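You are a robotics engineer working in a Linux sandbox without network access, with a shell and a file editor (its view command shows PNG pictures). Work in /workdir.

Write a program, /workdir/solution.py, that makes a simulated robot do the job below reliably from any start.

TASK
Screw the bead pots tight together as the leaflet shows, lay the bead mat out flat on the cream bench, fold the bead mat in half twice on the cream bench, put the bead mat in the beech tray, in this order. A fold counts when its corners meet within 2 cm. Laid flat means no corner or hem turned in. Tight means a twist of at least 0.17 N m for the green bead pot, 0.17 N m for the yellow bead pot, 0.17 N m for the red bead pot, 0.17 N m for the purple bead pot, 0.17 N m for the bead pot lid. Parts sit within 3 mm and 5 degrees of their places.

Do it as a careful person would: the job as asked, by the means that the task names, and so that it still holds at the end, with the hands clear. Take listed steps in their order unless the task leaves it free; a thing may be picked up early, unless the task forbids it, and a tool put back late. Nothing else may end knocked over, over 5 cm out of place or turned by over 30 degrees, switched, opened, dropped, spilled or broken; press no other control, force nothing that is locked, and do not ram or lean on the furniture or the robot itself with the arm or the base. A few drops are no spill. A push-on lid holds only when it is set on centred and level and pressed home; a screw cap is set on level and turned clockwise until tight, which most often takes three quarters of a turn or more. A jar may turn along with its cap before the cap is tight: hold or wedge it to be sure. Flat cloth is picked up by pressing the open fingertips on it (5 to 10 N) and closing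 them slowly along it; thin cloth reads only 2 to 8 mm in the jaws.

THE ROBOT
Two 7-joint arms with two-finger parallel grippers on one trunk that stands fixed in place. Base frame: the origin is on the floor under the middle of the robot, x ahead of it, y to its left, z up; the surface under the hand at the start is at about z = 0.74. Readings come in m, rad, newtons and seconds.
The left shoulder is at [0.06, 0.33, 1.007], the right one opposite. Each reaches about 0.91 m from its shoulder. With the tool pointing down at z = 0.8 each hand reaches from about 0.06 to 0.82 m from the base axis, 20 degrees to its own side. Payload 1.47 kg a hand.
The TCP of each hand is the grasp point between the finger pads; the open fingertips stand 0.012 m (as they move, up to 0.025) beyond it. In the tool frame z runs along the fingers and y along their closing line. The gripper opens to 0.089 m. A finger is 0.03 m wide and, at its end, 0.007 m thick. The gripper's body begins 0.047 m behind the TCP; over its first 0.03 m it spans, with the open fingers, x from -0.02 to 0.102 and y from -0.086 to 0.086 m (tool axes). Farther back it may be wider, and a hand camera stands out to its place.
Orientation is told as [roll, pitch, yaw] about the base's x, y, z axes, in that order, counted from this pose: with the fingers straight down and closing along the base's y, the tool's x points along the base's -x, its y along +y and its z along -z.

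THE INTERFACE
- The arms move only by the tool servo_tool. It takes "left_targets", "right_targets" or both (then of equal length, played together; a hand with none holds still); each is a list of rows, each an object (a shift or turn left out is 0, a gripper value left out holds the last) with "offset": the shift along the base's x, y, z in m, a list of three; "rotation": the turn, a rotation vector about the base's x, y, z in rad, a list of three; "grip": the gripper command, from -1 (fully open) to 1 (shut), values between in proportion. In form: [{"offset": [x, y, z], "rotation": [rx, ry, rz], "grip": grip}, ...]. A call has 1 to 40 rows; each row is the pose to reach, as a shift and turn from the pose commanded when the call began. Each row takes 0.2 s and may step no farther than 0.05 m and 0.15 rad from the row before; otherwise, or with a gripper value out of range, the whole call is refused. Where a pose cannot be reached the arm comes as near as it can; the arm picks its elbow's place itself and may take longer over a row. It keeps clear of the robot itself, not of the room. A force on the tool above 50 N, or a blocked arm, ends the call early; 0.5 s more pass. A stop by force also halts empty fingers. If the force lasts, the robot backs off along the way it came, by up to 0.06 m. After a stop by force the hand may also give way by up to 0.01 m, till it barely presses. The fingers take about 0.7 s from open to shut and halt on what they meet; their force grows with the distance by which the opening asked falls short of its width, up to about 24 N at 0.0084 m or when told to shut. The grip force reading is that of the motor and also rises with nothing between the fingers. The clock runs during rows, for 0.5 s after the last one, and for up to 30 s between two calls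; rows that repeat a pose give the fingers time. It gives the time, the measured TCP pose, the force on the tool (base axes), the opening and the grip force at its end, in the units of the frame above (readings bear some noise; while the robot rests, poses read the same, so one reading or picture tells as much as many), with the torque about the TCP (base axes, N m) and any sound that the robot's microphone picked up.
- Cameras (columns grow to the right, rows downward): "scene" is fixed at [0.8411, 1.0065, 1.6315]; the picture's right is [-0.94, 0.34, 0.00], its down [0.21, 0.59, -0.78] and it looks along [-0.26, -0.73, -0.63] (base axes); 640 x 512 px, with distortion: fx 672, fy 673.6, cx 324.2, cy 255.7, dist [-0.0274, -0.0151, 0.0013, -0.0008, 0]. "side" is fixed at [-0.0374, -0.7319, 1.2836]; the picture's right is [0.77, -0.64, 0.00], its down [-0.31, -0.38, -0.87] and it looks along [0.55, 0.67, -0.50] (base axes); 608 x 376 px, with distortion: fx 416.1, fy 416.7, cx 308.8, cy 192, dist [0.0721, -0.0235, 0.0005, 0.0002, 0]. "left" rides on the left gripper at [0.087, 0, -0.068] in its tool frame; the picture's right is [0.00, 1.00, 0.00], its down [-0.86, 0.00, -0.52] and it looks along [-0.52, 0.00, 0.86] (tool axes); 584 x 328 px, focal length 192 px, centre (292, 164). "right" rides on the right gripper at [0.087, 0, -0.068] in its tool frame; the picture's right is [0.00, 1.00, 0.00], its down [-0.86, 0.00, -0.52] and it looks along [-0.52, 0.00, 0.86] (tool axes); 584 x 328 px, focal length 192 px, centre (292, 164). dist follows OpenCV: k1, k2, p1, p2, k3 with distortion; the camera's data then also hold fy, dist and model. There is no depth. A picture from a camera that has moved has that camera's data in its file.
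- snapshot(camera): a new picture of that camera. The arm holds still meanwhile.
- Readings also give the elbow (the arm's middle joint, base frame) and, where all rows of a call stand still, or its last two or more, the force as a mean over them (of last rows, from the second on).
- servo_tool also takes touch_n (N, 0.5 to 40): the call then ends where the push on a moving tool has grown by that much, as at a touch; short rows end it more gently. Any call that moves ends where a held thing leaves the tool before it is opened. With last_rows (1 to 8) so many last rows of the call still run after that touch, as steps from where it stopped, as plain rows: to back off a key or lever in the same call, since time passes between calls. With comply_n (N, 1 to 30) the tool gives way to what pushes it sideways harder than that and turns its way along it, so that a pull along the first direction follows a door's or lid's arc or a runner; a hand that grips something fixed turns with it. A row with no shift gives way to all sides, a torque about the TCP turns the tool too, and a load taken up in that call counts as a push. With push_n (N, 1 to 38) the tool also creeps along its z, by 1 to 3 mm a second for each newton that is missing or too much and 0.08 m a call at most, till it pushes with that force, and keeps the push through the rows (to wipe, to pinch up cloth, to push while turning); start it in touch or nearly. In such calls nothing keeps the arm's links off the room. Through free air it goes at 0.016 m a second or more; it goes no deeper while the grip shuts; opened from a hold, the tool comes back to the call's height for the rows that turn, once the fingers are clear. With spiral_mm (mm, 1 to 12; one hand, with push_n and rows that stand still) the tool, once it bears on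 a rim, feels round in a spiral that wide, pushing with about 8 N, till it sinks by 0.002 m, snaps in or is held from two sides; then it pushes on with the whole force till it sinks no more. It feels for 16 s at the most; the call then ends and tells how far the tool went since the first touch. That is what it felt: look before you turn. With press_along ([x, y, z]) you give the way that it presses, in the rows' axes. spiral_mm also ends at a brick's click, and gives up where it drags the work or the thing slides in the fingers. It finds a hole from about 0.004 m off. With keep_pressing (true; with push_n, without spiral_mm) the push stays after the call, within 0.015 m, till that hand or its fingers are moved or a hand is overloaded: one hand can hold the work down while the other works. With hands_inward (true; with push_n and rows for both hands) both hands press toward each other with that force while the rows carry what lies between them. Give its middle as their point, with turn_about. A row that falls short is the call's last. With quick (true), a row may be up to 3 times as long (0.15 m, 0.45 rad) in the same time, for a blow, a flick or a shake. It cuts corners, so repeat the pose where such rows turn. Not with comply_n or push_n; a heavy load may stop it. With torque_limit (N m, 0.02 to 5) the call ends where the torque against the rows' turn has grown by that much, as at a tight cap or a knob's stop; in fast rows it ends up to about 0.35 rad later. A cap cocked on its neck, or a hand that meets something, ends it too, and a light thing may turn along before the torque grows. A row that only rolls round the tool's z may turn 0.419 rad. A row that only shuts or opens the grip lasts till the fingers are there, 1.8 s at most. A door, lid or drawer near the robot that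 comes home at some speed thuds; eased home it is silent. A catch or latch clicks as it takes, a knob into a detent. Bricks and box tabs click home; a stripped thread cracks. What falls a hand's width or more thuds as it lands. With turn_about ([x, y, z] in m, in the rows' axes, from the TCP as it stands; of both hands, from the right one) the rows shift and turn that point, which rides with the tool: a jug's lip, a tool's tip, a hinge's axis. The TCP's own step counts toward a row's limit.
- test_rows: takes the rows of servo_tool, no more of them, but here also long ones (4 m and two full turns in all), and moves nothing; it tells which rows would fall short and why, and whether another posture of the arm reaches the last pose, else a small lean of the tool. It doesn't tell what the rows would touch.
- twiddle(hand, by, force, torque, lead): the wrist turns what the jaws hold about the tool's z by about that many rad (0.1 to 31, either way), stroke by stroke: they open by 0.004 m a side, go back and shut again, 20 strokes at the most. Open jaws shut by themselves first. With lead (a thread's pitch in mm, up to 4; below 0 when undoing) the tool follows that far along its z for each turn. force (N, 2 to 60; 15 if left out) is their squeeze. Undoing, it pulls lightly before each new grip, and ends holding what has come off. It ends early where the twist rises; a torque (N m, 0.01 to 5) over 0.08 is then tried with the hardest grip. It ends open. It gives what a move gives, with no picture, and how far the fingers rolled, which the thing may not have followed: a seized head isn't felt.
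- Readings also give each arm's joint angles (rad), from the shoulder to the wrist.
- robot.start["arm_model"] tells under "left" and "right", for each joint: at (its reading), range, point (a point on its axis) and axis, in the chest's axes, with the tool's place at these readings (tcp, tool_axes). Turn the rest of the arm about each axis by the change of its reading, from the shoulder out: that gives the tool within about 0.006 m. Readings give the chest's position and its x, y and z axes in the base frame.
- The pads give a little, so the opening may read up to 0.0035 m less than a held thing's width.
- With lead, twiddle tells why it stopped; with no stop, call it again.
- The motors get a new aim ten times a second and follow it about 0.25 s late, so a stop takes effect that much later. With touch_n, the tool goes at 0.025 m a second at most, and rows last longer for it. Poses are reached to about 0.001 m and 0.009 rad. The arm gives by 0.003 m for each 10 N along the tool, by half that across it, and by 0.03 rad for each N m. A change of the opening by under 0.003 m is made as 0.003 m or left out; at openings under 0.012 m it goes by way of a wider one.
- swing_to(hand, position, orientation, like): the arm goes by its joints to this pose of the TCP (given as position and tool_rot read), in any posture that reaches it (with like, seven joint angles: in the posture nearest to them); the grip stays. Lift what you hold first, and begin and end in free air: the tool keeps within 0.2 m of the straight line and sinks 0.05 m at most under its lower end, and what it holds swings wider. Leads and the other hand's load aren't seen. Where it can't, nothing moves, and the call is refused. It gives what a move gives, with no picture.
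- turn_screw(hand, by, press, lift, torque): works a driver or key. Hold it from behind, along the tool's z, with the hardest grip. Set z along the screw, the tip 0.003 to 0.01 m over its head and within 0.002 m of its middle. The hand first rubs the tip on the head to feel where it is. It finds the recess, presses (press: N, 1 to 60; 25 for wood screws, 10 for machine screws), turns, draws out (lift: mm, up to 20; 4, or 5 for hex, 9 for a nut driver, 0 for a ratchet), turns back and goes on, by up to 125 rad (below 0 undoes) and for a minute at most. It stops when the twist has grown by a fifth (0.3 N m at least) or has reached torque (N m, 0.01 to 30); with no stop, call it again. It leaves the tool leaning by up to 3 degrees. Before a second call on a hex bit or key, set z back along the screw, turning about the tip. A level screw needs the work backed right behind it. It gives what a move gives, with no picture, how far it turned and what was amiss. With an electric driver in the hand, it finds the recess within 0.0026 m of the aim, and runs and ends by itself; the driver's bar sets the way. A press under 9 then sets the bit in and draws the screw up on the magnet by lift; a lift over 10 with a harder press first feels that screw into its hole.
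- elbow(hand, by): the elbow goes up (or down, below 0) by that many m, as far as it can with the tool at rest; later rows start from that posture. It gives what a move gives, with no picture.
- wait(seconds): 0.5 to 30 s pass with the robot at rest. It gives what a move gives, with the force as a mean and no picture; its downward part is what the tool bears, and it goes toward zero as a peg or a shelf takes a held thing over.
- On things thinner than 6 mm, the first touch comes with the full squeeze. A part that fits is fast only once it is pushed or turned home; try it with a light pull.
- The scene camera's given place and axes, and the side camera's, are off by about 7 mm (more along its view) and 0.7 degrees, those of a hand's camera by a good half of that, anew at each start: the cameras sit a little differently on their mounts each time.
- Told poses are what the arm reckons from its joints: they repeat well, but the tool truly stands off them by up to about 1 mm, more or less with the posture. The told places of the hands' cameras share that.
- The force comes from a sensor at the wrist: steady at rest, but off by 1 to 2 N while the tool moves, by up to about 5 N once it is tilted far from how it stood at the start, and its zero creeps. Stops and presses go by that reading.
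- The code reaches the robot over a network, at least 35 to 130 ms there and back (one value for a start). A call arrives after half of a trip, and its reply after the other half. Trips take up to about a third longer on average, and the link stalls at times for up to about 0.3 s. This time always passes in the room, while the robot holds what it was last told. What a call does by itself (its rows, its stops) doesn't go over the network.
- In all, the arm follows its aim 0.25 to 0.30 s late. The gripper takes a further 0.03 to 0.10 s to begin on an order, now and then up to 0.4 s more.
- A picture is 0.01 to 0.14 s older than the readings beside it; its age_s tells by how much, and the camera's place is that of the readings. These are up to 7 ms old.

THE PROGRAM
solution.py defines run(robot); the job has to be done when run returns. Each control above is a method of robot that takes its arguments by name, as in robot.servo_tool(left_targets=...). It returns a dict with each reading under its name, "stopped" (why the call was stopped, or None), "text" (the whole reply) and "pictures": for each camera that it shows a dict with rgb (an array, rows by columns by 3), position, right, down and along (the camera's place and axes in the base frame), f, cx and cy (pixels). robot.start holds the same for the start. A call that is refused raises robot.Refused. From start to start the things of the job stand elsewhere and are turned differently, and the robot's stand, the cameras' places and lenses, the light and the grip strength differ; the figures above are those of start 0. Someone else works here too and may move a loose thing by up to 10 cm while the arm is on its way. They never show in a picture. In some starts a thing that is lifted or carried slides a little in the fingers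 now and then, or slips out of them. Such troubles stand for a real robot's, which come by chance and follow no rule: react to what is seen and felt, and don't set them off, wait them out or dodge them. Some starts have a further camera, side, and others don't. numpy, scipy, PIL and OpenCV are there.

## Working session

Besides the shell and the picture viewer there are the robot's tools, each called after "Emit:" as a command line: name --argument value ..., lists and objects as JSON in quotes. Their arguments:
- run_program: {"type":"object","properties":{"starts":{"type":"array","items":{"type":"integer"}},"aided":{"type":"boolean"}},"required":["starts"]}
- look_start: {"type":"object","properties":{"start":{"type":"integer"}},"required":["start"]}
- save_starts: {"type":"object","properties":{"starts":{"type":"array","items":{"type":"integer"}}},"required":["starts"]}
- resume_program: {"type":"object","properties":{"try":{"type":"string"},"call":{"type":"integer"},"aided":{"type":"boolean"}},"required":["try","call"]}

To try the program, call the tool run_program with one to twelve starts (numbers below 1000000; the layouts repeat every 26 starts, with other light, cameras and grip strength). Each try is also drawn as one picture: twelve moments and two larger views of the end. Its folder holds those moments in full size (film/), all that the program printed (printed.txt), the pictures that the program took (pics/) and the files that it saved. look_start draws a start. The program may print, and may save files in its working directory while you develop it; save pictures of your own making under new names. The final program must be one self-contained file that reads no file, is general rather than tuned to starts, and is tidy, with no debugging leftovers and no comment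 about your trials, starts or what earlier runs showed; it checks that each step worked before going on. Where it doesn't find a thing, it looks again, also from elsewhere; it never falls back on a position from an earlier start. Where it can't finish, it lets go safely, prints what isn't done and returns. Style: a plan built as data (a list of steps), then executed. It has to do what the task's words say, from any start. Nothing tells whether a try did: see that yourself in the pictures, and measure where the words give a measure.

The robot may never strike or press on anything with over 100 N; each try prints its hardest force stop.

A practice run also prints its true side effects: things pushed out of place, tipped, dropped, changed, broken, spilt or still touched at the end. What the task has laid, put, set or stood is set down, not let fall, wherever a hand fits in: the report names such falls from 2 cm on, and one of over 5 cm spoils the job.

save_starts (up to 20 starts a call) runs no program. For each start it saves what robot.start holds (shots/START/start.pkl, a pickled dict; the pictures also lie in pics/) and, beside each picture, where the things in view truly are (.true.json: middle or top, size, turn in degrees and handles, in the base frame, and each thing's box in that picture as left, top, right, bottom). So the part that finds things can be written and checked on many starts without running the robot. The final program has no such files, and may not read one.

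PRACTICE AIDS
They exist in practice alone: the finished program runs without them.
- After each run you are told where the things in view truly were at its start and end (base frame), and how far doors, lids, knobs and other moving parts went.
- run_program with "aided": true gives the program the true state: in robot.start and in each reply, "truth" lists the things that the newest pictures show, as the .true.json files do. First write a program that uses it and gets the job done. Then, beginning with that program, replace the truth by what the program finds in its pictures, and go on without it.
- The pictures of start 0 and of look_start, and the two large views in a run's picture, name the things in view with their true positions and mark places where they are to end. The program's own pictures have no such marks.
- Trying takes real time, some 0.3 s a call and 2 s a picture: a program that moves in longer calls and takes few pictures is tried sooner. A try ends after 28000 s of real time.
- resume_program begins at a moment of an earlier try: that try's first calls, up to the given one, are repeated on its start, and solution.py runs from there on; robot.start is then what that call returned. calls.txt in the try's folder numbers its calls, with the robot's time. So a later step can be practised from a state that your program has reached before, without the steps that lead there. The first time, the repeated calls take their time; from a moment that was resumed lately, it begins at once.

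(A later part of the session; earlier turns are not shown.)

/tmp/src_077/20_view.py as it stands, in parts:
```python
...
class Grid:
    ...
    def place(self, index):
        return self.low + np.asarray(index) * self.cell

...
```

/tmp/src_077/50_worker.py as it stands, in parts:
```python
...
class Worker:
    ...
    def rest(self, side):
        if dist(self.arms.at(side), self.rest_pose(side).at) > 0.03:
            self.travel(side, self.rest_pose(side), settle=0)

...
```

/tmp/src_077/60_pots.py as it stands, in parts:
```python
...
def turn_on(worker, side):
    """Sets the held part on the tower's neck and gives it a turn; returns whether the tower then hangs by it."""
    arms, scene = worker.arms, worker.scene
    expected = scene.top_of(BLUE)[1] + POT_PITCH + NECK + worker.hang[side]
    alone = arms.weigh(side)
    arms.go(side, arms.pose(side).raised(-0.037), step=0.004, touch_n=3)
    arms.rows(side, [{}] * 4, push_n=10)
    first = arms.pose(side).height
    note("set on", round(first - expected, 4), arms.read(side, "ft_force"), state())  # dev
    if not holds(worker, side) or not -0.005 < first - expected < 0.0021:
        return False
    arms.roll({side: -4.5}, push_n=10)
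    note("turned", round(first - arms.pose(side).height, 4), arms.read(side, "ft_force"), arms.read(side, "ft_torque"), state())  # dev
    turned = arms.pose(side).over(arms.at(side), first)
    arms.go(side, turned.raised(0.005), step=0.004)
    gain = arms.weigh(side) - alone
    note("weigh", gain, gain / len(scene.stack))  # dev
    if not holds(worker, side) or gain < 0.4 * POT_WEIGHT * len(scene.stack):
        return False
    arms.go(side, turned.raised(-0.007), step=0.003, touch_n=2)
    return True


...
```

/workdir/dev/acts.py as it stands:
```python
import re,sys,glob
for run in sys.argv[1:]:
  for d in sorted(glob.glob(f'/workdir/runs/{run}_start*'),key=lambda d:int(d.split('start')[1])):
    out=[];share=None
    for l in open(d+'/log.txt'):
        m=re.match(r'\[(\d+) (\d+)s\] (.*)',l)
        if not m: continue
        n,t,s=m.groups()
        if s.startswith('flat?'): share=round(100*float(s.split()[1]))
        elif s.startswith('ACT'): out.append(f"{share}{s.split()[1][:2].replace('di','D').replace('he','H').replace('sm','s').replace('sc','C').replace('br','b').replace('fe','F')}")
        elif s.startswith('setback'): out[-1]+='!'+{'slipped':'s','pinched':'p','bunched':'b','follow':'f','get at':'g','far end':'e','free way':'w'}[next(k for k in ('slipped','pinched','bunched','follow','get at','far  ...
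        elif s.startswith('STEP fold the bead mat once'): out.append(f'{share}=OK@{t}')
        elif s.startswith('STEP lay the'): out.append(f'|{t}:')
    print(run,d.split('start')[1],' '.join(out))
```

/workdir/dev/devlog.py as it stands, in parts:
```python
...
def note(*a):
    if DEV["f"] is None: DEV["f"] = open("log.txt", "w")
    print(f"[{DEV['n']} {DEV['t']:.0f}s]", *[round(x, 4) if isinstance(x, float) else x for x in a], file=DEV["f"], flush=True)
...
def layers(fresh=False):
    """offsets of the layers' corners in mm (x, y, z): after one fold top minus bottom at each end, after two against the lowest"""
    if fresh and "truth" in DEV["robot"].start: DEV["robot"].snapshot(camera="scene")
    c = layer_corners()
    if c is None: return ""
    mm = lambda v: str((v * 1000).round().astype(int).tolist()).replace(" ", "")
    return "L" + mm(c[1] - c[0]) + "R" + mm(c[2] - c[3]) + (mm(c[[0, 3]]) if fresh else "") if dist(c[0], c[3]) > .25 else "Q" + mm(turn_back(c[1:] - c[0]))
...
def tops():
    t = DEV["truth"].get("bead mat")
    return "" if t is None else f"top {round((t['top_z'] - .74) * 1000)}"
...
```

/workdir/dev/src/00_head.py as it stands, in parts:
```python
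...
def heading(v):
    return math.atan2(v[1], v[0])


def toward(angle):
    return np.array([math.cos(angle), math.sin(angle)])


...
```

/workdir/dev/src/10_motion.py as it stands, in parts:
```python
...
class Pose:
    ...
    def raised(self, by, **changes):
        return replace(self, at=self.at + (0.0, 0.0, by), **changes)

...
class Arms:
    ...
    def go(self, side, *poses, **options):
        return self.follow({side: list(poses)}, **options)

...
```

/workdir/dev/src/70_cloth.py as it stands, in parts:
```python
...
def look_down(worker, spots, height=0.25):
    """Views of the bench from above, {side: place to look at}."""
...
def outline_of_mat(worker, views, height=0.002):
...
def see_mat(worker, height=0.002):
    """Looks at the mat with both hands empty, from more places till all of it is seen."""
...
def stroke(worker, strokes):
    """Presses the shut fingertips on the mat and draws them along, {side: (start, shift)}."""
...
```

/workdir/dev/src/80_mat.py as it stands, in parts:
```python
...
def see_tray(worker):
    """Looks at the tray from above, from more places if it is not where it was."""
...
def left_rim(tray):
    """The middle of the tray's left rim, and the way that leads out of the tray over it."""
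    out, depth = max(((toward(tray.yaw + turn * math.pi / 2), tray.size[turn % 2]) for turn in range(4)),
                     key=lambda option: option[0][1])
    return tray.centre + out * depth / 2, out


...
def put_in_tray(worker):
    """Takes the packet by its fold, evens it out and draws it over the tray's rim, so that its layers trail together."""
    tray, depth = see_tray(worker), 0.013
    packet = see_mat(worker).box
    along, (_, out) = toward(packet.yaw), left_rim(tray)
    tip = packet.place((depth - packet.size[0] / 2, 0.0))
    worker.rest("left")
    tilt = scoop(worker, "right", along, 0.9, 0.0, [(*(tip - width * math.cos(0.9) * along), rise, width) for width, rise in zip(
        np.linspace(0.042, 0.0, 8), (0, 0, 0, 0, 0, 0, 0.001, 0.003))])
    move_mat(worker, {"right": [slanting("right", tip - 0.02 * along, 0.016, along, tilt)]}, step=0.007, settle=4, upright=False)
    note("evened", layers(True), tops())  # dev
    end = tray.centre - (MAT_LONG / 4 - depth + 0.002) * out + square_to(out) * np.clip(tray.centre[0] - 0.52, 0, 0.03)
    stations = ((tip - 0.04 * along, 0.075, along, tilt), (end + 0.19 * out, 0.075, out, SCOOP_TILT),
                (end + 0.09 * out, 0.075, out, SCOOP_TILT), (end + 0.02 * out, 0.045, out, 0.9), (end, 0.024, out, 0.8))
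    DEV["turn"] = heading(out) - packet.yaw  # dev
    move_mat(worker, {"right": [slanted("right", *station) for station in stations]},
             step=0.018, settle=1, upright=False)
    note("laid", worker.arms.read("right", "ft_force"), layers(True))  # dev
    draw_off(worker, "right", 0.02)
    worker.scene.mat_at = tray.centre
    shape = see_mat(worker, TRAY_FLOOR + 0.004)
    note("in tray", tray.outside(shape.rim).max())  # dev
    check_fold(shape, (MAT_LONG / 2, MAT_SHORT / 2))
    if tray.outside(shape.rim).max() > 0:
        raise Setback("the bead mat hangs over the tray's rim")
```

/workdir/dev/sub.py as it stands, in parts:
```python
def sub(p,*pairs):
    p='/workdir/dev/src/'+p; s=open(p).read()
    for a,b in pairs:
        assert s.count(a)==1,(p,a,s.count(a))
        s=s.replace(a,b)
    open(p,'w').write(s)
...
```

```bash
cd /workdir/dev; cat fl.sh; ls /workdir/ | head; ls /workdir/tries 2>/dev/null | tail -15; ./fl.sh 078 'weigh|turned|set on' 150 | head -70; sed -n 250,367p src/60_pots.py
```

```text
#!/bin/bash
# fl.sh RUN regex: the chosen notes of every start, tersely
for d in $(ls -d /workdir/runs/$1_start* | sort -V); do echo "== ${d##*start}"; grep -hE "$2" $d/log.txt | grep -v " travel " | sed -E 's/^\[([0-9]+) [0-9]+s\] /\1 /; s/\[\[[-0-9]+,[-0-9]+,[-0-9]+\],\[[-0-9]+,[-0-9]+,[-0-9]+\]\]//; s/, /,/g; s/ +/ /g; s/\.0\b//g' | cut -c1-${3:-110}; done
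dev
pics
runs
shots
solution.py
start0
view
== 0
48 set on 0 [-1.9 2.6 10.5] B[416,-65,15]/0 30:318 top[0,0]/0
51 turned 0.0018 [-0.3 -0.2 9.4] [0.23 0.16 0.04] B[415,-67,16]/0 26:209 top[0,0]/0
53 weigh 1 1
83 set on 0.0004 [-2.8 2.4 10.8] B[416,-70,15]/0 27:296 29:168 top[0,0]/0
86 turned 0.0021 [ 0. -1.2 8.3] [0.18 0.12 0.04] B[416,-71,16]/0 26:297 27:60 top[0,0]/0
88 weigh 1.5 0.75
118 set on 0.0006 [-1.2 2.9 10.3] B[417,-73,15]/0 27:297 26:146 29:9 top[0,-1]/0
121 turned 0.0022 [-0.3 1. 8.7] [0.14 0.06 0.05] B[417,-74,15]/0 27:297 26:146 27:265 top[0,0]/0
123 weigh 1.6 0.5333
152 set on 0.001 [-2.9 -1.3 10.2] B[417,-75,16]/0 26:296 26:147 26:347 29:133 top[1,0]/0
155 turned 0.0019 [ 1.4 -2.2 8.8] [-0.19 -0.04 0.03] B[418,-76,16]/1 26:297 26:146 27:348 27:18 top[-1,1]/1
157 weigh 2.6 0.65
200 set on 0.0009 [-1.9 1.5 10. ] B[421,-76,16]/1 26:297 26:147 26:348 27:112 20:102 top[1,-2]/1
203 turned 0.0029 [0.2 1. 9.2] [ 0.12 -0.01 0.02] B[424,-77,15]/0 27:298 26:146 26:349 27:111 17:353 top[0,0]/0
205 weigh 2.1 0.42
464 turned 0.45 Q[[-3,-4,0],[-1,-11,22],[1,-23,28]]
== 3
448 turned 0.8 Q[[7,-11,15],[10,-4,11],[12,-155,4]]
== 5
242 turned 0.5 Q[[-5,-3,4],[13,-33,34],[17,-21,36]]
== 7
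41 set on 0.0007 [-2.9 -1.4 10. ] B[516,-103,15]/0 30:42 top[0,0]/0
44 turned 0.0022 [ 0.5 -1.1 7.5] [-0.16 0.17 0.03] B[518,-103,16]/0 27:295 top[0,0]/0
46 weigh 0.8 0.8
75 set on 0.0002 [-2.2 -1.4 10.2] B[522,-102,15]/0 27:21 29:292 top[0,0]/0
78 turned 0.0024 [ 0.5 -1.1 8.9] [-0.21 0.1 0.04] B[522,-102,16]/0 26:21 27:186 top[0,0]/0
80 weigh 1.2 0.6
112 set on 0.0005 [-2.4 1.8 9.7] B[527,-102,16]/0 26:21 26:270 29:207 top[0,0]/0
115 turned 0.0015 [ 0.2 -1.6 9.1] [0.03 0.06 0.03] B[526,-106,16]/1 26:21 26:270 27:81 top[0,1]/1
117 weigh -2.9 -0.9667
== 10
43 set on 0.0002 [-2.3 -1.7 10. ] B[517,-42,15]/0 30:222 top[0,0]/0
46 turned 0.0021 [-0.3 -2.2 10. ] [-0.15 0.07 0.03] B[517,-44,16]/0 26:113 top[0,0]/0
48 weigh 0.5 0.5
80 set on 0.0002 [-1.8 1.6 10.2] B[521,-43,15]/0 27:200 29:289 top[0,0]/0
83 turned 0.0021 [ 0.2 -0.8 9.8] [0.24 0.08 0.04] B[522,-45,16]/0 26:200 27:180 top[0,1]/0
85 weigh -0.7 -0.35
== 13
== 14
262 turned 0.75 Q[[3,-4,7],[13,-5,11],[10,-30,35]]
== 19
== 20
173 turned 0.8 Q[[1,11,7],[-3,6,8],[5,8,27]]
367 turned 0.8 Q[[-6,1,1],[2,-4,13],[6,-11,17]]
== 21
46 set on 0.0007 [-0.4 -0.3 6.8] B[402,-58,16]/0 29:123 top[0,0]/0
49 turned 0.0021 [0.9 0. 9.7] [-0.21 0.15 0.03] B[403,-58,16]/0 27:15 top[0,0]/1
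51 weigh 0.4 0.4
82 set on 0.0003 [-1.4 2.3 9.4] B[403,-58,16]/0 26:98 29:285 top[0,0]/0
85 turned 0.002 [ 0.8 -0.7 6.4] [0.07 0.12 0.03] B[403,-60,16]/0 26:98 27:177 top[0,0]/0
87 weigh 1.4 0.7
119 set on 0.0003 [-1.2 -0.1 7.4] B[403,-61,15]/0 27:99 26:264 29:43 top[0,0]/0
122 turned 0.0021 [-0.2 0.2 8.9] [-0.1 0.15 0.04] B[405,-61,15]/0 27:99 26:264 27:296 top[-1,0]/0
124 weigh 1.7 0.5667
172 set on 0.0005 [-2. -3.1 11.7] B[407,-59,16]/0 26:99 26:264 26:22 29:252 top[0,1]/0
175 turned 0.002 [-0.1 0.7 9.5] [-0.19 0.13 0.03] B[408,-56,15]/0 27:99 26:264 26:22 27:141 top[0,-1]/0
177 weigh 2.3 0.575
209 set on 0.0009 [-2.1 2.1 10.1] B[409,-57,16]/1 26:100 26:264 27:21 26:231 20:184 top[1,-1]/1
212 turned 0.0027 [ 1.7 -1.1 8. ] [ 0.03 -0.05 0.03] B[412,-59,16]/0 26:99 26:264 26:22 27:230 18:73 top[-1,1]/0
214 weigh 2.2 0.44
470 turned 0.8 Q[[-6,6,3],[1,0,13],[4,-2,23]]
== 23
178 turned 0.75 Q[[-3,-7,1],[16,5,4],[11,-23,39]]
== 25
202 turned 0.8 Q[[-6,0,3],[0,-18,27],[5,-18,28]]
def screw_on(worker, part):
    """Fetches a part and screws it on top of the tower."""
    arms, scene = worker.arms, worker.scene
    for _ in range(6):
        side = pick(worker, part, lambda: grasps(worker, part, hands_for(scene.places[BLUE]),
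                                                 liked=lambda hand: screwing_yaw(hand, scene.places[BLUE])))
        if side is None:
            shift(worker, part, scene.places[BLUE])
        elif line_up(worker, side, part) and turn_on(worker, side):
            seat(arms, side)
            scene.stack.append(part)
            worker.moved(BLUE, arms.at(side))
            let_go(worker, side)
            return
        elif holds(worker, side):
            arms.go(side, arms.pose(side).raised(0.012))
            put_down(worker, side, part, free_place(scene, part, side, scene.places[BLUE], scene.places[BLUE]))
            worker.search(BLUE)
    raise Trouble(f"the {part.name} would not go on")


def holder_poses(xy):
    """Where the right hand waits beside the tower, and where it holds the lowest pot."""
    back = toward(HOLDER.yaw)
    return [HOLDER.over(xy + back * distance) for distance in (0.085, 0.011)]


def tightening_place(scene, near):
    grid = Grid(scene.bench.low + 0.07, scene.bench.high - 0.07, 0.02)
    places = grid.points.reshape(-1, 2)
    places = places[(spare_reach("left", above(places, 0.22)) > 0.03) & (places[:, 0] > 0.34) & (places[:, 1] < 0.42)]

    def cost(xy):
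        poses = holder_poses(xy)
        balls = np.concatenate([hand_balls(poses, FULL_OPENING).reshape(-1, 4), [(*above(xy, 0.02), 0.04)],
                                [(*above(xy, 0.2), 0.11)]])
        gap = min(scene.gap(balls, BLUE).min(), scene.mat_gap(balls).min())
        return (100 * max(0.02 - gap, 0) + 9 * (not reaches("right", *poses)) + dist(xy, near)
                + 2 * dist(xy, (0.47, 0.02)))

    return min(places, key=cost)


def tighten(worker):
    """One hand holds the lowest pot while the other twists the lid, which tightens every joint between them."""
    arms, scene = worker.arms, worker.scene
    for _ in range(5):
        if "left" not in hands_for(scene.places[BLUE]):
            shift(worker, BLUE, np.array([0.45, 0.1]))
        place = tightening_place(scene, scene.places[BLUE])
        square = yaws_like("left", place, HOLDER.yaw)[-1]
        if not pick(worker, BLUE, lambda: grasps(worker, BLUE, ["left"], liked=lambda hand: square + 0.9)):
            continue
        standing = Pose(above(place, worker.hang["left"]), square + 0.9)
        waiting, holding = holder_poses(place)
        if carry(worker, "left", BLUE, standing.raised(0.008)):
            arms.go("left", standing.raised(-0.012), step=0.004, touch_n=3)
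            worker.travel("right", waiting.raised(0.1))
            arms.go("right", waiting, step=0.025)
            arms.go("left", standing.over(place, arms.pose("left").height + TOWER_LIFT), step=0.012, settle=1)
            tight = holds(worker, "left") and twist_held(worker, holding, standing.raised(TOWER_LIFT), square - 0.8)
            arms.go("right", waiting, step=0.02)
            if holds(worker, "left"):
                arms.go("left", standing.raised(0.012), step=0.012)
            worker.rest("right")
            if holds(worker, "left"):
                put_down(worker, "left", BLUE, parking_place(scene) if tight else place)
            else:
                worker.hang["left"] = 0.0
                worker.search(BLUE)
            if tight:
                return
    raise Trouble("the tower could not be tightened")


def regrip(arms, side, pose):
    arms.grip(side, 0.062)
    arms.roll({side: pose.yaw - arms.pose(side).yaw})
    arms.go_exactly(side, pose)
    arms.grip(side, 0.0)


def twist_held(worker, holding, lifted, last_yaw):
    """Shuts the right hand on the lifted tower and twists the lid with the left; returns whether it is tight."""
    arms, twist = worker.arms, 0.0
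    if arms.go("right", holding, step=0.015, settle=1, touch_n=10):
        return False
    slack = arms.read("left", "ft_torque")[2]
    if abs(arms.grip("right", 0.0) - 2 * POT_RADIUS) < 0.004:
        note("holding", arms.read("left", "ft_force"), arms.read("right", "ft_force"), slack, arms.read("right", "elbow"), state())  # dev
        for turn in range(30):
            if turn == 0 or arms.pose("left").yaw < last_yaw:
                regrip(arms, "left", lifted.raised(TOWER_DEPTH - LID_DEPTH))
            arms.roll({"left": -0.3 if twist < 0.25 else -0.15}, step=0.075, settle=1)
            twist = arms.read("left", "ft_torque")[2] - slack
            note("twist", round(twist, 3), round(arms.pose("left").yaw - last_yaw, 2), arms.read("right", "ft_torque"), state())  # dev
            if twist > TIGHT_TWIST or any(abs(arms.opening(side) - 2 * POT_RADIUS) > 0.004 for side in SIDES):
                break
        regrip(arms, "left", lifted)
    arms.grip("right", FULL_OPENING)
    return twist > TIGHT_TWIST


def parking_place(scene):
    """Where the finished tower is farthest from the work on the mat."""
    points, near, line = scene.grid.points, scene.bench.low[0], mat_line(scene)
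    work = [Box(np.array([near + 0.18, line - 0.2]), np.array([0.40, 0.84])),
            Box(np.array([near + 0.1, line + 0.2]), np.array([0.26, 0.44]))]
    score = (np.min([np.minimum(box.outside(points), 0.22) for box in work] + [scene.from_mat], axis=0)
             + 3 * np.minimum(scene.room(points, BLUE), 0.06) - ~upright_reach("left", points))
    return scene.grid.best(score)[0]


def mat_line(scene):
    """The y about which the mat is laid out: as near straight ahead as the tray allows."""
    return max(0.0, scene.tray.corners[:, 1].max() + 0.23)
```

```bash
cd /workdir/dev; cat ex.sh; cat x/c4.py; echo ------; cat x/mix.py; echo -----; cat x/c5.py; echo ----; cat src/35_shape.py
```

```text
#!/bin/bash
# ex.sh 'python statement': a resumed experiment
cd /workdir/dev; printf 'def MAIN(robot):\n    w = resumed(robot)\n    %s\n' "$1" > x/e5.py; python3 build.py x/lib.py x/bed.py x/f.py x/c4.py x/g.py x/e5.py
def check_fold(shape, size):
    over = shape.box.size - size
    note("folded?", (over * 1000).round(1), round(shape.share, 3), round(shape.dents * 1000), layers(), "GAP", gaps())
    DEV["shape"] = shape
    if gaps() > 55: raise Setback("gross")
def close_views(w, tag, floor):
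    box = DEV["shape"].box; along = toward(box.yaw); views = []
    side = "right" if tag.startswith("tray") else "left"
    w.rest(other_side(side))
    for at in (0.085, 0.16):
        xy = box.centre + at * along
        views += look_down(w, {side: xy + (0.02, 0)}, 0.11)
    keep_views(w, tag, views, floor)
def drag(w):
    c = layer_corners(); box = DEV["shape"].box; along = toward(box.yaw)
    d = ((c[0] + c[1] - c[2] - c[3]) / 2)[:2] @ along
    if d < 0.008: return
    stroke(w, {"right": (box.centre + (0.04 - d) * along, (d + 0.002) * along)}, 0.06, 3)
    shape = see_mat(w, 0.009); note("dragged", round(d * 1000), layers(), "GAP", gaps()); DEV["shape"] = shape
    close_views(w, "tray2", .005)
------
def MAIN(robot):
    DEV["cap"] = 860
    if int(robot.start["left_position"][0] * 1e4) % 3 == 0: return _run(robot)
    w = bed(robot)
    while True:
        carry_out(w, PLAN[-4:])
        if DEV["t"] > 560: break
-----
def check_fold(shape, size):
    over = shape.box.size - size
    note("folded?", (over * 1000).round(1), round(shape.share, 3), round(shape.dents * 1000), layers(), "GAP", gaps())
    if gaps() > 55: raise Setback("gross")
----
# ---------------------------------------------------------------- the mat's outline

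@dataclass(frozen=True)
class Tip:
    """A corner of the mat's outline, with the two ways in which the outline leaves it."""
    xy: np.ndarray
    arms: np.ndarray

    @property
    def inward(self):
        return unit(self.arms.sum(0))

    @property
    def angle(self):
        return math.acos(np.clip(self.arms[0] @ self.arms[1], -1, 1))

    def arms_toward(self, xy):
        """The arms, that one first which points more nearly at a place."""
        return self.arms[np.argsort(-self.arms @ (xy - self.xy))]


class Shape:
    """The mat's outline on the bench, from the cells that it covers in every view."""

    def __init__(self, views, grid, height=0.002):
        points = above(grid.points, height)
        share = np.min([np.where(view.sample(view.clear, points) > 0.99, view.sample(mat_share(view), points), np.inf)
                        for view in views], axis=0)
        self.grid, self.unseen = grid, np.isinf(share)
        covered = cv2.GaussianBlur(np.where(self.unseen, 0, share).astype(np.float32), (0, 0), 0.7) > 0.5
        self.mask = ndimage.binary_fill_holes(largest_patch(covered))
        self.share = self.mask.sum() * grid.cell ** 2 / (MAT_LONG * MAT_SHORT)
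        contours = cv2.findContours(self.mask.astype(np.uint8), cv2.RETR_EXTERNAL, cv2.CHAIN_APPROX_NONE)[0]
        self.rim = grid.place(contours[0][:, 0, ::-1]) if contours else np.zeros((1, 2))

    @property
    def found(self):
        return self.share > 0.1

    @property
    def whole(self):
        """Whether the views show the mat and all of its rim."""
        return self.found and (ndimage.binary_dilation(self.mask, iterations=2) & self.unseen).sum() < 12

    @property
    def centre(self):
        return self.grid.points[self.mask].mean(0)

    @property
    def box(self):
        """The least rectangle about the outline; its longer side comes first and points to the left."""
        centre, size, degrees = cv2.minAreaRect(self.rim.astype(np.float32))
        return Box(np.array(centre), np.sort(size)[::-1], math.radians(degrees + 90 * (size[1] > size[0])) % math.pi)

    @property
    def corners(self):
        """The outermost points toward the box's corners: near left, near right, far right and far left."""
        local = self.box.local(self.rim)
        return self.rim[[np.argmax(local @ signs) for signs in ((1, 1), (-1, 1), (-1, -1), (1, -1))]]

    @property
    def lacks(self):
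        """By how much the sides are shorter than the mat's: near, right, far and left."""
        return np.tile((MAT_LONG, MAT_SHORT), 2) - np.linalg.norm(self.corners - np.roll(self.corners, -1, 0), axis=1)

    @property
    def diagonal_lacks(self):
        """The same for the diagonal that starts at each corner."""
        return MAT_DIAGONAL - np.linalg.norm(self.corners - np.roll(self.corners, 2, 0), axis=1)

    @property
    def shortfall(self):
        return np.maximum(self.lacks, 0).sum()

    @property
    def dents(self):
        """How far the outline strays from the straight lines between its corners."""
        quad = self.corners.astype(np.float32)
        return max(abs(cv2.pointPolygonTest(quad, tuple(point), True)) for point in self.rim)

    @property
    def blunt(self):
        """Which of the corners are not sharp, as one is that is turned in."""
        sharp = self.tips(widest=1.95)
        return np.array([not any(dist(tip.xy, corner) < 0.01 for tip in sharp) for corner in self.corners])

    def tips(self, span=0.03, widest=2.3):
        """The outline's corners, the sharpest first."""
        count = round(span / self.grid.cell / 1.1)
        ahead, behind = (np.roll(self.rim, shift, 0) - self.rim for shift in (-count, count))
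        angles = (np.arctan2(*behind.T[::-1]) - np.arctan2(*ahead.T[::-1])) % math.tau
        if cv2.contourArea(self.rim.astype(np.float32), oriented=True) < 0:
            angles = math.tau - angles
        angles = ndimage.gaussian_filter1d(angles, 1.0, mode="wrap")
        sharpest = (angles == ndimage.minimum_filter1d(angles, 2 * count - 1, mode="wrap")) & (angles < widest)
        return [Tip(self.rim[i], np.array([unit(ahead[i]), unit(behind[i])]))
                for i in sorted(np.flatnonzero(sharpest), key=lambda i: angles[i])]


def largest_patch(mask):
    labels, count = ndimage.label(mask)
    return labels == 1 + np.argmax(np.bincount(labels.ravel(), minlength=2)[1:]) if count else mask
```

```bash
cd /workdir/dev; ./fl.sh 078 'overshoot|folded\?|scooped right|evened|ironed' 170 | grep -v "^==" | cut -c1-170 | head -60; grep -n "def tops" -A14 devlog.py; grep -n "def layers" -A12 devlog.py
```

```text
450 folded? [-5. 6.9] 0.514 6 L[-5,-4,0]R[-4,0,1] GAP 6
462 scooped right 0.003 0.0028 [ 0.4 0.2 -0.1] L[-5,-4,0]R[-4,1,3] rim b21/33 t19/36
475 ironed Q[[-4,-4,1],[-3,-4,4],[-1,-10,7]]
480 overshoot [-4. -8.] top 18
480 folded? [2.6 5.3] 0.259 5 Q[[-4,-4,1],[-3,-4,4],[-1,-10,7]] GAP 12
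497 scooped right 0.0028 0 [ 0.2 -0.1 0. ] Q[[-4,-3,1],[-3,-3,4],[-2,-9,7]] 
517 scooped right 0.003 0 [-0.2 -0.3 -0.4] Q[[-4,-3,1],[-3,-3,4],[-2,-9,7]] 
435 folded? [15.5 3.9] 0.524 20 L[7,-10,16]R[-6,-17,21] GAP 28
446 scooped right 0.001 0.0019 [ 0. -0.5 0.2] L[7,-10,16]R[-4,-20,32] rim b-3/1 t15/33
459 ironed Q[[-2,-7,13],[5,0,7],[11,-155,4]]
463 overshoot [-3. -2.] top 30
463 folded? [35.1 20.9] 0.297 17 Q[[-2,-7,13],[5,0,7],[11,-155,4]] GAP 155
228 folded? [-4.4 3.4] 0.508 8 L[-6,-3,1]R[-12,5,2] GAP 13
240 scooped right 0.0031 0.0028 [-0.5 1.4 3.8] L[-6,-4,1]R[-12,2,-4] rim b15/36 t11/32
254 ironed Q[[-5,-2,3],[-1,-1,6],[6,-3,7]]
259 overshoot [-10. -10.] top 17
259 folded? [1.8 4.4] 0.254 5 Q[[-5,-2,3],[-1,-1,6],[6,-3,7]] GAP 12
276 scooped right 0.0022 0 [-0.7 -0.3 0.7] Q[[-6,-3,3],[-2,-2,6],[5,-3,7]] 
296 scooped right 0.0023 0 [-1.2 0. 0.7] Q[[-6,-3,3],[-2,-2,6],[5,-3,7]] 
248 folded? [-4.1 5.9] 0.511 6 L[3,-4,7]R[-4,0,3] GAP 9
260 scooped right 0.0027 0.0028 [-0.1 0.7 -0.1] L[3,-4,7]R[-5,0,4] rim b22/28 t21/32
273 ironed Q[[3,-4,5],[5,-3,6],[7,-8,7]]
278 overshoot [-4. -4.] top 18
278 folded? [2.3 8. ] 0.262 5 Q[[3,-4,5],[5,-3,6],[7,-8,7]] GAP 13
295 scooped right 0.0017 0 [-0.3 0.3 -0.2] Q[[2,-4,5],[5,-3,6],[6,-8,7]] 
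315 scooped right 0.0019 0 [-0.6 0.4 0.1] Q[[3,-4,5],[6,-3,6],[7,-8,8]] 
156 folded? [1. 7.2] 0.52 5 Q[[0,0,0],[0,0,0],[0,0,0]] GAP 194
160 folded? [22.1 3.8] 0.517 14 L[1,11,6]R[-8,16,0] GAP 18
171 scooped right 0.0033 0.0026 [0.5 0.9 2.5] L[1,11,6]R[-6,16,2] rim b25/38 t10/40
184 ironed Q[[0,11,1],[-7,6,1],[2,11,6]]
189 overshoot [-11. -13.] top 36
189 folded? [1.1 5.2] 0.253 12 Q[[0,11,1],[-7,6,1],[2,11,6]] GAP 13
207 scooped right 0.0021 0.0026 [-0.3 -0.4 0.7] Q[[1,11,1],[-7,6,1],[2,11,6]] 
209 evened Q[[1,11,1],[-7,6,1],[-1,7,6]] top 28
217 folded? [11.8 3.8] 0.265 7 Q[[0,9,2],[-6,5,2],[-8,0,6]] GAP 13
354 folded? [12.8 11.1] 0.544 8 L[-6,1,1]R[-9,5,1] GAP 10
365 scooped right 0.0024 0.0026 [-0.3 0.6 3. ] L[-6,1,1]R[-8,1,0] rim b23/35 t24/35
378 ironed Q[[-6,1,2],[-1,0,8],[2,-4,10]]
383 overshoot [-6. -8.] top 17
383 folded? [2. 5.8] 0.261 5 Q[[-6,1,2],[-1,0,8],[2,-4,10]] GAP 12
401 scooped right 0.0018 0 [-0.2 -0.4 -0.6] Q[[-5,0,2],[-1,-1,8],[2,-5,10]] 
421 scooped right 0.0017 0 [ 0. -0.5 -0.7] Q[[-6,1,2],[-2,0,8],[2,-4,10]] 
457 folded? [11.5 8. ] 0.541 15 L[-6,5,2]R[-8,2,13] GAP 15
468 scooped right 0.0035 0.0036 [0.3 0.6 0.9] L[-6,5,2]R[-7,11,8] rim b25/33 t14/41
481 ironed Q[[-6,6,1],[-6,2,8],[-2,0,15]]
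485 overshoot [-8. -6.] top 30
485 folded? [4.7 7.6] 0.268 6 Q[[-6,6,1],[-6,2,8],[-2,0,15]] GAP 16
499 scooped right 0.0018 0 [ 0.1 0.2 -0.1] Q[[-5,6,1],[-5,2,8],[-1,1,15]] 
515 scooped right 0.0015 0 [0.1 0.2 0.2] Q[[-6,6,1],[-6,2,8],[-2,0,15]] 
164 folded? [-5.6 2.1] 0.502 8 L[-3,-7,0]R[-5,4,9] GAP 11
176 scooped right 0.0027 0.0027 [-0.4 0.2 -0.3] L[-3,-7,0]R[-4,2,10] rim b17/27 t14/37
190 ironed Q[[-3,-7,1],[5,5,0],[6,3,11]]
195 overshoot [-1. -4.] top 20
195 folded? [2.1 6. ] 0.26 8 Q[[-3,-7,1],[5,5,0],[6,3,11]] GAP 17
212 scooped right 0.0017 0 [-0.3 -0.4 -0.1] Q[[-3,-7,1],[4,5,0],[5,3,11]] 
231 scooped right 0.0016 0 [ 0.1 -0.8 -0.3] Q[[-3,-7,1],[4,4,0],[5,2,11]] 
187 folded? [0.3 6.7] 0.524 6 L[-6,1,3]R[-6,-1,2] GAP 7
200 scooped right 0.0029 0.0027 [ 0.8 -0.3 0.3] L[-6,1,3]R[-6,-1,1] rim b25/34 t27/35
213 ironed Q[[-7,1,3],[0,-2,4],[2,-10,7]]
218 overshoot [-4. -6.] top 16
112:def tops():
113-    t = DEV["truth"].get("bead mat")
114-    return "" if t is None else f"top {round((t['top_z'] - .74) * 1000)}"
115-def turn_back(v):
116-    a = DEV.get("turn", 0.0); R = np.array([[math.cos(a), math.sin(a), 0], [-math.sin(a), math.cos(a), 0], [0, 0, 1]])
117-    return v @ R.T
118-def on_rim(w):
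119-    """overhang and height of the right end's bottom and top corner"""
120-    c = layer_corners()
121-    if c is None or dist(c[0], c[3]) < .25: return ""
122-    rim, out = left_rim(w.scene.tray)
123-    return "rim b%d/%d t%d/%d" % tuple(np.round([1000 * v for k in (3, 2) for v in ((rim - c[k, :2]) @ out, c[k, 2])]))
97:def layers(fresh=False):
98-    """offsets of the layers' corners in mm (x, y, z): after one fold top minus bottom at each end, after two against the lowest"""
99-    if fresh and "truth" in DEV["robot"].start: DEV["robot"].snapshot(camera="scene")
100-    c = layer_corners()
101-    if c is None: return ""
102-    mm = lambda v: str((v * 1000).round().astype(int).tolist()).replace(" ", "")
103-    return "L" + mm(c[1] - c[0]) + "R" + mm(c[2] - c[3]) + (mm(c[[0, 3]]) if fresh else "") if dist(c[0], c[3]) > .25 else "Q" + mm(turn_back(c[1:] - c[0]))
104-def keep_views(w, tag, views, floor):
105-    c = layer_corners()
106-    pickle.dump(dict(views=[(v.rgb.astype(np.uint8), v.origin, v.frame, v.camera.focal, v.camera.centre, v.camera.lens, v.camera.mount.copy(), v.camera.bench_chroma) for v in views],
107-                     corners=c, floor=floor, tray=(w.scene.tray.centre, w.scene.tray.yaw)), open(f"v{DEV['n']:03d}_{tag}.pkl", "wb"))
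108-def true_flanks(w):
109-    if "truth" not in DEV["robot"].start: return ""
```

```bash
cd /workdir/dev; cp -r src /tmp/src_078; cat > /tmp/e.py <<'EOF'
from sub import *
sub('60_pots.py', ("arms.go(side, turned.raised(0.005), step=0.004)", "arms.go(side, turned.raised(0.013), step=0.005)"))
sub('80_mat.py', ('''    tray, depth = see_tray(worker), 0.013
    packet = see_mat(worker).box
    along, (_, out) = toward(packet.yaw), left_rim(tray)
    tip = packet.place((depth - packet.size[0] / 2, 0.0))
    worker.rest("left")
''', '''    tray, depth = see_tray(worker), 0.013
    packet = see_mat(worker)
    along, (_, out) = toward(packet.box.yaw), left_rim(tray)
    worker.rest("left")
    stroke(worker, {"right": (packet.nose + 0.06 * along, 0.02 * along)})
    rolled = outline_of_mat(worker, look_down(worker, {"right": packet.nose + 0.03 * along}, 0.16))
    note("rolled", (rolled.nose - packet.nose) @ along, layers(True), tops())  # dev
    tip = packet.nose + ((rolled.nose - packet.nose) @ along + depth) * along
'''), ('DEV["turn"] = heading(out) - packet.yaw  # dev', 'DEV["turn"] = heading(out) - packet.box.yaw  # dev'))
sub('35_shape.py', ('''    @property
    def lacks(self):''', '''    @property
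    def nose(self):
        """Where the outline ends on the right, in line with the middle of the box."""
        box = self.box
        local = box.local(self.rim)
        return box.place((local[np.abs(local[:, 1]) < 0.015, 0].min(), 0.0))

    @property
    def lacks(self):'''))
EOF
PYTHONPATH=. python3 /tmp/e.py; cp x/c5.py x/c4.py; ./ex.sh 'calibrated(w,"063_start4"); pinched(w); lay_strip(w); fold_across(w); put_in_tray(w)'; python3 ck.py
```

```text
undefined set()
```

Emit:
resume_program --try "063_start4" --call 226 --aided true

```text
start 4: the program ran to its end; ended at 587 s after 80 calls; force stops 0; side effects: none; picture: runs/079_start4/film.png
truly, at the start (base frame, m): blue bead pot middle [0.572, 0.007, 0.756], turned 175.0 degrees; green bead pot middle [0.719, -0.16, 0.756], turned -52.0 degrees; yellow bead pot middle [0.727, -0.063, 0.756], turned -70.0 degrees; red bead pot middle [0.604, 0.11, 0.756], turned 15.0 degrees; purple bead pot middle [0.552, -0.066, 0.756], turned 10.0 degrees; bead pot lid middle [0.767, 0.317, 0.747], turned 141.0 degrees; bead mat middle [0.5, 0.252, 0.756], its own corners [[0.497, 0.38, 0.765], [0.536, 0.26, 0.755], [0.409, 0.133, 0.781], [0.587, 0.322, 0.741]], 34% lying open; cream bench top [0.687, -0.04, 0.74], turned -90.0 degrees; beech tray top [0.586, -0.394, 0.745], turned -72.0 degrees; beech tray middle [0.586, -0.394, 0.752], turned -72.0 degrees
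truly, at the end (base frame, m): blue bead pot middle [0.662, -0.624, 0.756], turned 135.0 degrees; green bead pot middle [0.602, -0.624, 0.756], turned -81.0 degrees; yellow bead pot middle [0.535, -0.623, 0.756], turned -124.0 degrees; red bead pot middle [0.633, 0.53, 0.756], turned -2.0 degrees; purple bead pot middle [0.695, 0.531, 0.756], turned -6.0 degrees; bead pot lid middle [0.569, 0.515, 0.747], turned 146.0 degrees; bead mat middle [0.561, -0.396, 0.75], its own corners [[0.507, -0.307, 0.766], [0.477, -0.352, 0.746], [0.478, -0.355, 0.751], [0.475, -0.319, 0.754]], 30% lying open; cream bench top [0.687, -0.04, 0.74], turned -90.0 degrees; beech tray top [0.586, -0.397, 0.745], turned -72.0 degrees; beech tray middle [0.586, -0.397, 0.752], turned -72.0 degrees
<run_path>.Setback: gross
```

```bash
cd /workdir/dev; ./fl.sh 079 'overshoot|folded\?|scooped right|evened|ironed|rolled|laid|turned|floor' 170; ls /workdir/runs/079_start4 /workdir/runs/079_start4/pics | tail -50 | tr '\n' ' '; cat mo.py
```

```text
== 4
12 folded? [ 0.4 11.9] 0.525 10 L[27,15,0]R[-3,20,12] GAP 31
20 floor 0.0011 1
24 scooped right 0.0031 0.0028 [0. 1.1 2.8] L[27,15,0]R[-6,14,5] rim b16/34 t0/39
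26 turned 0.8 Q[[27,15,0],[4,-27,6],[7,-27,21]]
38 ironed Q[[27,15,0],[-5,-28,-4],[2,-13,2]]
43 overshoot [0. 0.] top 25
43 folded? [ 8.5 25.3] 0.283 11 Q[[27,15,0],[-5,-28,-4],[2,-13,2]] GAP 54
61 rolled 0.0168 Q[[27,14,0],[-6,-28,-4],[1,-14,1]] top 24
65 floor 0.0004 0.3
69 scooped right 0.0015 0.0024 [-0.5 -0.3 1.3] Q[[27,14,1],[-6,-29,-3],[-1,-20,3]] 
71 evened Q[[28,14,0],[-3,-29,-4],[0,-29,2]] top 20
73 laid [-0.2 0. 0.3] Q[[33,8,12],[-2,-33,-8],[-1,-36,-3]]
78 folded? [22.4 22. ] 0.3 7 Q[[33,8,12],[-2,-33,-8],[-1,-36,-3]] GAP 58
268_right.json 268_right.png 269_scene.json 269_scene.png 272_scene.json 272_scene.png 277_left.json 277_left.png 278_right.json 278_right.png 281_right.json 281_right.png 289_right.json 289_right.png 291_scene.json 291_scene.png 293_scene.json 293_scene.png 296_scene.json 296_scene.png 305_scene.json 305_scene.png 309_left.json 309_left.png 310_right.json 310_right.png 313_right.json 313_right.png 317_left.json 317_left.png 318_right.json 318_right.png 328_right.json 328_right.png 329_scene.json 329_scene.png 335_right.json 335_right.png 337_scene.json 337_scene.png 339_scene.json 339_scene.png 341_scene.json 341_scene.png 346_right.json 346_right.png 347_left.json 347_left.png 348_right.json 348_right.png import cv2, numpy as np, sys
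# mo.py RUN scale start:n,n,n ...
run, scale = sys.argv[1], float(sys.argv[2]); out=[]
for a in sys.argv[3:]:
    s, ns = a.split(':')
    out.append(np.hstack([cv2.putText(cv2.resize(cv2.imread(f'/workdir/runs/{run}_start{s}/m{int(n):03d}.png'),(int(400*scale),int(300*scale)),interpolation=cv2.INTER_AREA),f'{s}:{n}',(2,12),0,.4,(0,0,0),1) for n in ns.split(',')]))
w=max(o.shape[1] for o in out)
cv2.imwrite('/workdir/view/s.png', np.vstack([np.pad(o,((0,0),(0,w-o.shape[1]),(0,0))) for o in out]))
```

```bash
cd /workdir/dev; cat /workdir/runs/079_start4/log.txt | cut -c1-160 | head -40; rm -f /workdir/view/s.png; python3 - <<'EOF'
import cv2, numpy as np
d='/workdir/runs/079_start4/pics/'
import os
print(sorted(os.listdir(d))[::2])
ims=[cv2.imread(d+n) for n in ('278_right.png','310_right.png','328_right.png','335_right.png')]
cv2.imwrite('/workdir/view/s.png', np.vstack([np.hstack(ims[:2]),np.hstack(ims[2:])]))
EOF
```

```text
[6 456s] drawn L[27,15,0]R[-7,15,16][[459,22,6],[537,-319,27]] rim b29/27 t12/43
[7 459s] travel left [([0.575, 0.03, 0.99], 0.0)]
[8 463s]    travel end [0.2869 0.2679 1.189 ] [ 0.122  0.77   0.689  0.979 -0.305  1.716 -2.454]
[8 463s] travel right [([0.607, -0.263, 0.99], 0.0)]
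[9 466s]    travel end [ 0.2729 -0.332   1.215 ] [-0.084  0.627  0.312  1.098 -0.117  1.775 -2.944]
[12 467s] mat area 0.525 True open 0.51 top 46 d01,23,03,12,02,13 [332, 341, 31, 24, 351, 322] [[486,36,6],[529,-291,46],[532,-311,34],[459,21,6]]
[12 467s] folded? [ 0.4 11.9] 0.525 10 L[27,15,0]R[-3,20,12] GAP 31
[12 467s] travel right [([0.633, -0.315, 0.9], 0.0)]
[13 469s]    travel end [ 0.2952 -0.3511  1.188 ] [-0.148  0.745  0.281  1.155 -0.159  1.604 -3.028]
[15 470s] end overhang 0.0242 held 0.0253 rim b19/34 t-1/46
[15 470s] travel left [([0.3, 0.51, 0.97], 0.9)]
[16 474s]    travel end [-0.0219  0.237   1.2779] [-0.799 -0.606  0.129  2.569  0.086  1.173 -2.971]
[16 474s] travel right [([0.585, -0.319, 0.864], -3.0)]
[17 480s]    travel end [ 0.2709 -0.393   1.207 ] [-0.278  0.656 -0.059  1.604  0.841  1.541 -0.84 ]
[20 485s] floor 0.0011 1.0
[22 486s] closeup open 0.51 top 46 d01,23,03,12,02,13 [332, 341, 31, 24, 351, 322] [[486,36,6],[529,-291,46],[532,-311,34],[459,21,6]]
[24 489s] scooped right 0.0031 0.0028 [0.  1.1 2.8] L[27,15,0]R[-6,14,5][[458,21,6],[535,-306,34]] rim b16/34 t0/39
[26 496s] turned 0.8 Q[[27,15,0],[4,-27,6],[7,-27,21]]
[29 501s] off Q[[27,14,0],[-2,-27,-5],[-1,-25,3]] top 21
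[29 501s] travel right [([0.3, -0.59, 0.97], -0.9)]
[30 505s]    travel end [-0.085  -0.41    1.2539] [ 0.255 -0.686 -0.902  2.388 -0.55   1.271 -2.587]
[30 505s]    elbow right [-0.085  -0.41    1.2539] [ 0.255 -0.686 -0.902  2.388 -0.55   1.271 -2.587]
[31 506s]    elbow right [-0.052  -0.359   1.2811] [-0.04  -0.52  -0.686  2.409 -0.351  1.175 -2.758]
[31 506s] travel left [([0.496, -0.069, 0.846], 0.2)]
[32 510s]    travel end [0.2712 0.271  1.2081] [ 0.096  0.7    0.815  1.649 -0.569  1.044 -1.871]
[38 520s] ironed Q[[27,15,0],[-5,-28,-4],[2,-13,2]]
[38 520s] travel left [([0.577, 0.076, 0.99], 0.0)]
[39 522s]    travel end [0.3019 0.292  1.1761] [-0.005  0.843  0.848  0.922 -0.387  1.848 -2.48 ]
[39 522s] travel right [([0.595, -0.193, 0.99], 0.0)]
[40 526s]    travel end [ 0.28   -0.2629  1.197 ] [ 0.358  0.709 -0.274  0.96   0.232  1.89  -3.002]
[43 527s] mat area 0.283 True open 0.28 top 25 d01,23,03,12,02,13 [54, 13, 31, 18, 38, 29] [[485,37,5],[453,-6,1],[460,9,7],[458,22,5]]
[43 527s] overshoot [0. 0.] top 25
[43 527s] folded? [ 8.5 25.3] 0.283 11 Q[[27,15,0],[-5,-28,-4],[2,-13,2]] GAP 54
[43 527s] travel right [([0.616, -0.39, 0.99], -0.1)]
[44 529s]    travel end [ 0.2629 -0.3751  1.2199] [-0.293  0.604  0.297  1.126 -0.141  1.719 -3.065]
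[46 530s] tray [ 0.586 -0.396] 0.314 [0.586, -0.397, 0.752] -72.0
[46 530s] travel left [([0.59, 0.092, 0.99], 0.0)]
[47 532s]    travel end [0.3061 0.2921 1.1699] [-0.002  0.867  0.831  0.864 -0.4    1.878 -2.512]
[47 532s] travel right [([0.589, -0.182, 0.99], 0.0)]
[48 534s]    travel end [ 0.2709 -0.3119  1.2159] [-0.01   0.628  0.407  1.115 -0.122  1.766 -2.784]
['267_left.json', '268_right.json', '269_scene.json', '272_scene.json', '277_left.json', '278_right.json', '281_right.json', '289_right.json', '291_scene.json', '293_scene.json', '296_scene.json', '305_scene.json', '309_left.json', '310_right.json', '313_right.json', '317_left.json', '318_right.json', '328_right.json', '329_scene.json', '335_right.json', '337_scene.json', '339_scene.json', '341_scene.json', '346_right.json', '347_left.json', '348_right.json']
```

View /workdir/view/s.png

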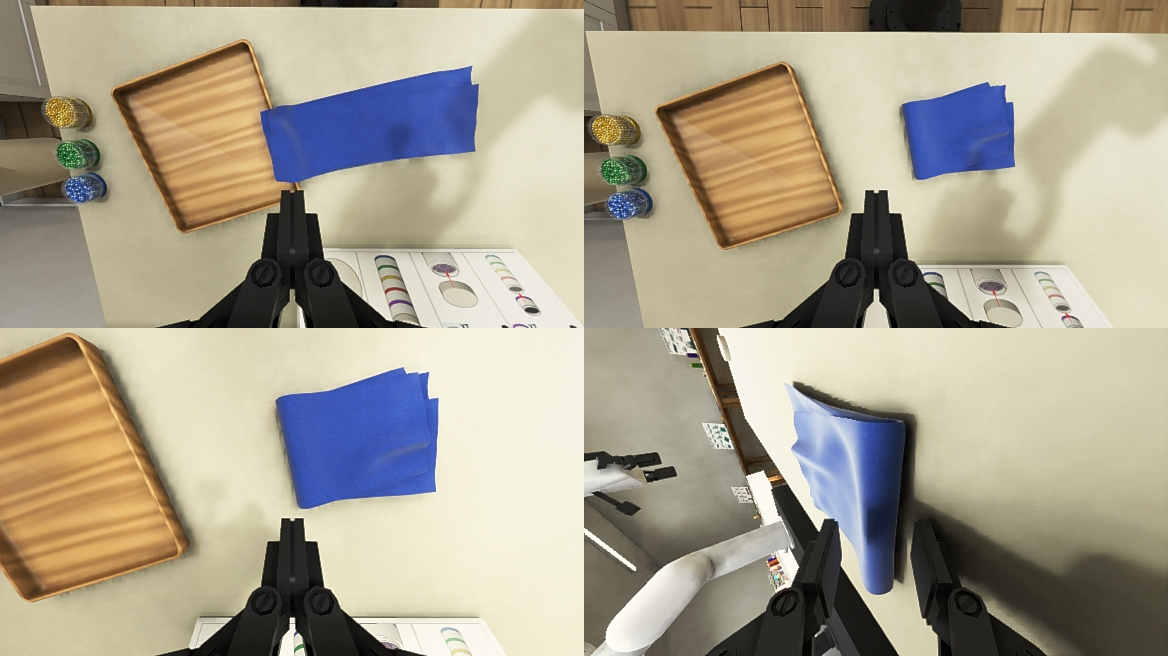

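```bash
cd /workdir/dev; python3 acts.py 078 | cut -c1-330; grep -n "force\|stopped" /workdir/runs/078_start19/log.txt | cut -c1-200 | head; grep -n "force" /workdir/runs/078_start19/calls.txt | cut -c1-250 | head -8
```

```text
078 0 |385: 29D 52H 88H 97s 98C 98s 101=OK@643 |819: 26D
078 3 |105: 28D 42H 90D 47H 90s 90H 84H 98s 96C 97H 92s 91C 80H 85H 95s 99=OK@728 |831: 30D
078 5 |105: 24D 37H 92H 83s 85s 86s 88H 98=OK@392 |568: 25D 38D 95s 97s 98C 75H 98H
078 7 
078 10 
078 13 |157: 23D 27H 63H 64D 36H 80H 88H 85H 91C 75H 91H 88H 88D 48H
078 14 |112: 27D 63H 57D 47H 98H 101=OK@437 |614: 26D 38H 49H 52D
078 19 |122: 31D 50H 99=OK@273 |325: 52H 47D!s 18D 33H!f 49H 61H 66H 67D 61H 76H 98s
078 20 |101: 24D 41H 89s 100=OK@267 |425: 28F 31D 57H 94s 100=OK@668 |843: 26D
078 21 |389: 24D 52H 97C 96s 98s 97H 98=OK@649 |815: 27D!b
078 23 |122: 31D 44H 97s 98=OK@287 |462: 26D 34H 45H 50D 59H 90H
078 25 |104: 26D 57H 99s 102H 100=OK@301 |476: 27D 39H 49H 53D 35H 38D
17:[29 56s]   ! servo_tool stopped in row 15 (right hand): the force on the tool passed its limit at 50 N (the readings are from after the stop); the commanded pose is now the measured one []
22:[41 82s]   ! servo_tool stopped in row 5 (left hand): the held thing left the tool; the commanded pose is now the measured one []
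135:[193 400s]   ! servo_tool stopped in row 24 (left hand): the held thing left the tool; the commanded pose is now the measured one []
163:[234 488s]   ! servo_tool stopped in row 3 (right hand): the force on the tool passed its limit at 51 N (the readings are from after the stop); the commanded pose is now the measured one []
178:[259 529s]   ! servo_tool stopped in row 23 (right hand): the force on the tool passed its limit at 50 N (the readings are from after the stop); the commanded pose is now the measured one []
195:[289 574s]   ! servo_tool stopped in row 2 (right hand): the force on the tool passed its limit at 58 N (the readings are from after the stop); the commanded pose is now the measured one []
248:[378 745s]   ! servo_tool stopped in row 3 (right hand): the force on the tool passed its limit at 69 N (the readings are from after the stop); the commanded pose is now the measured one []
```

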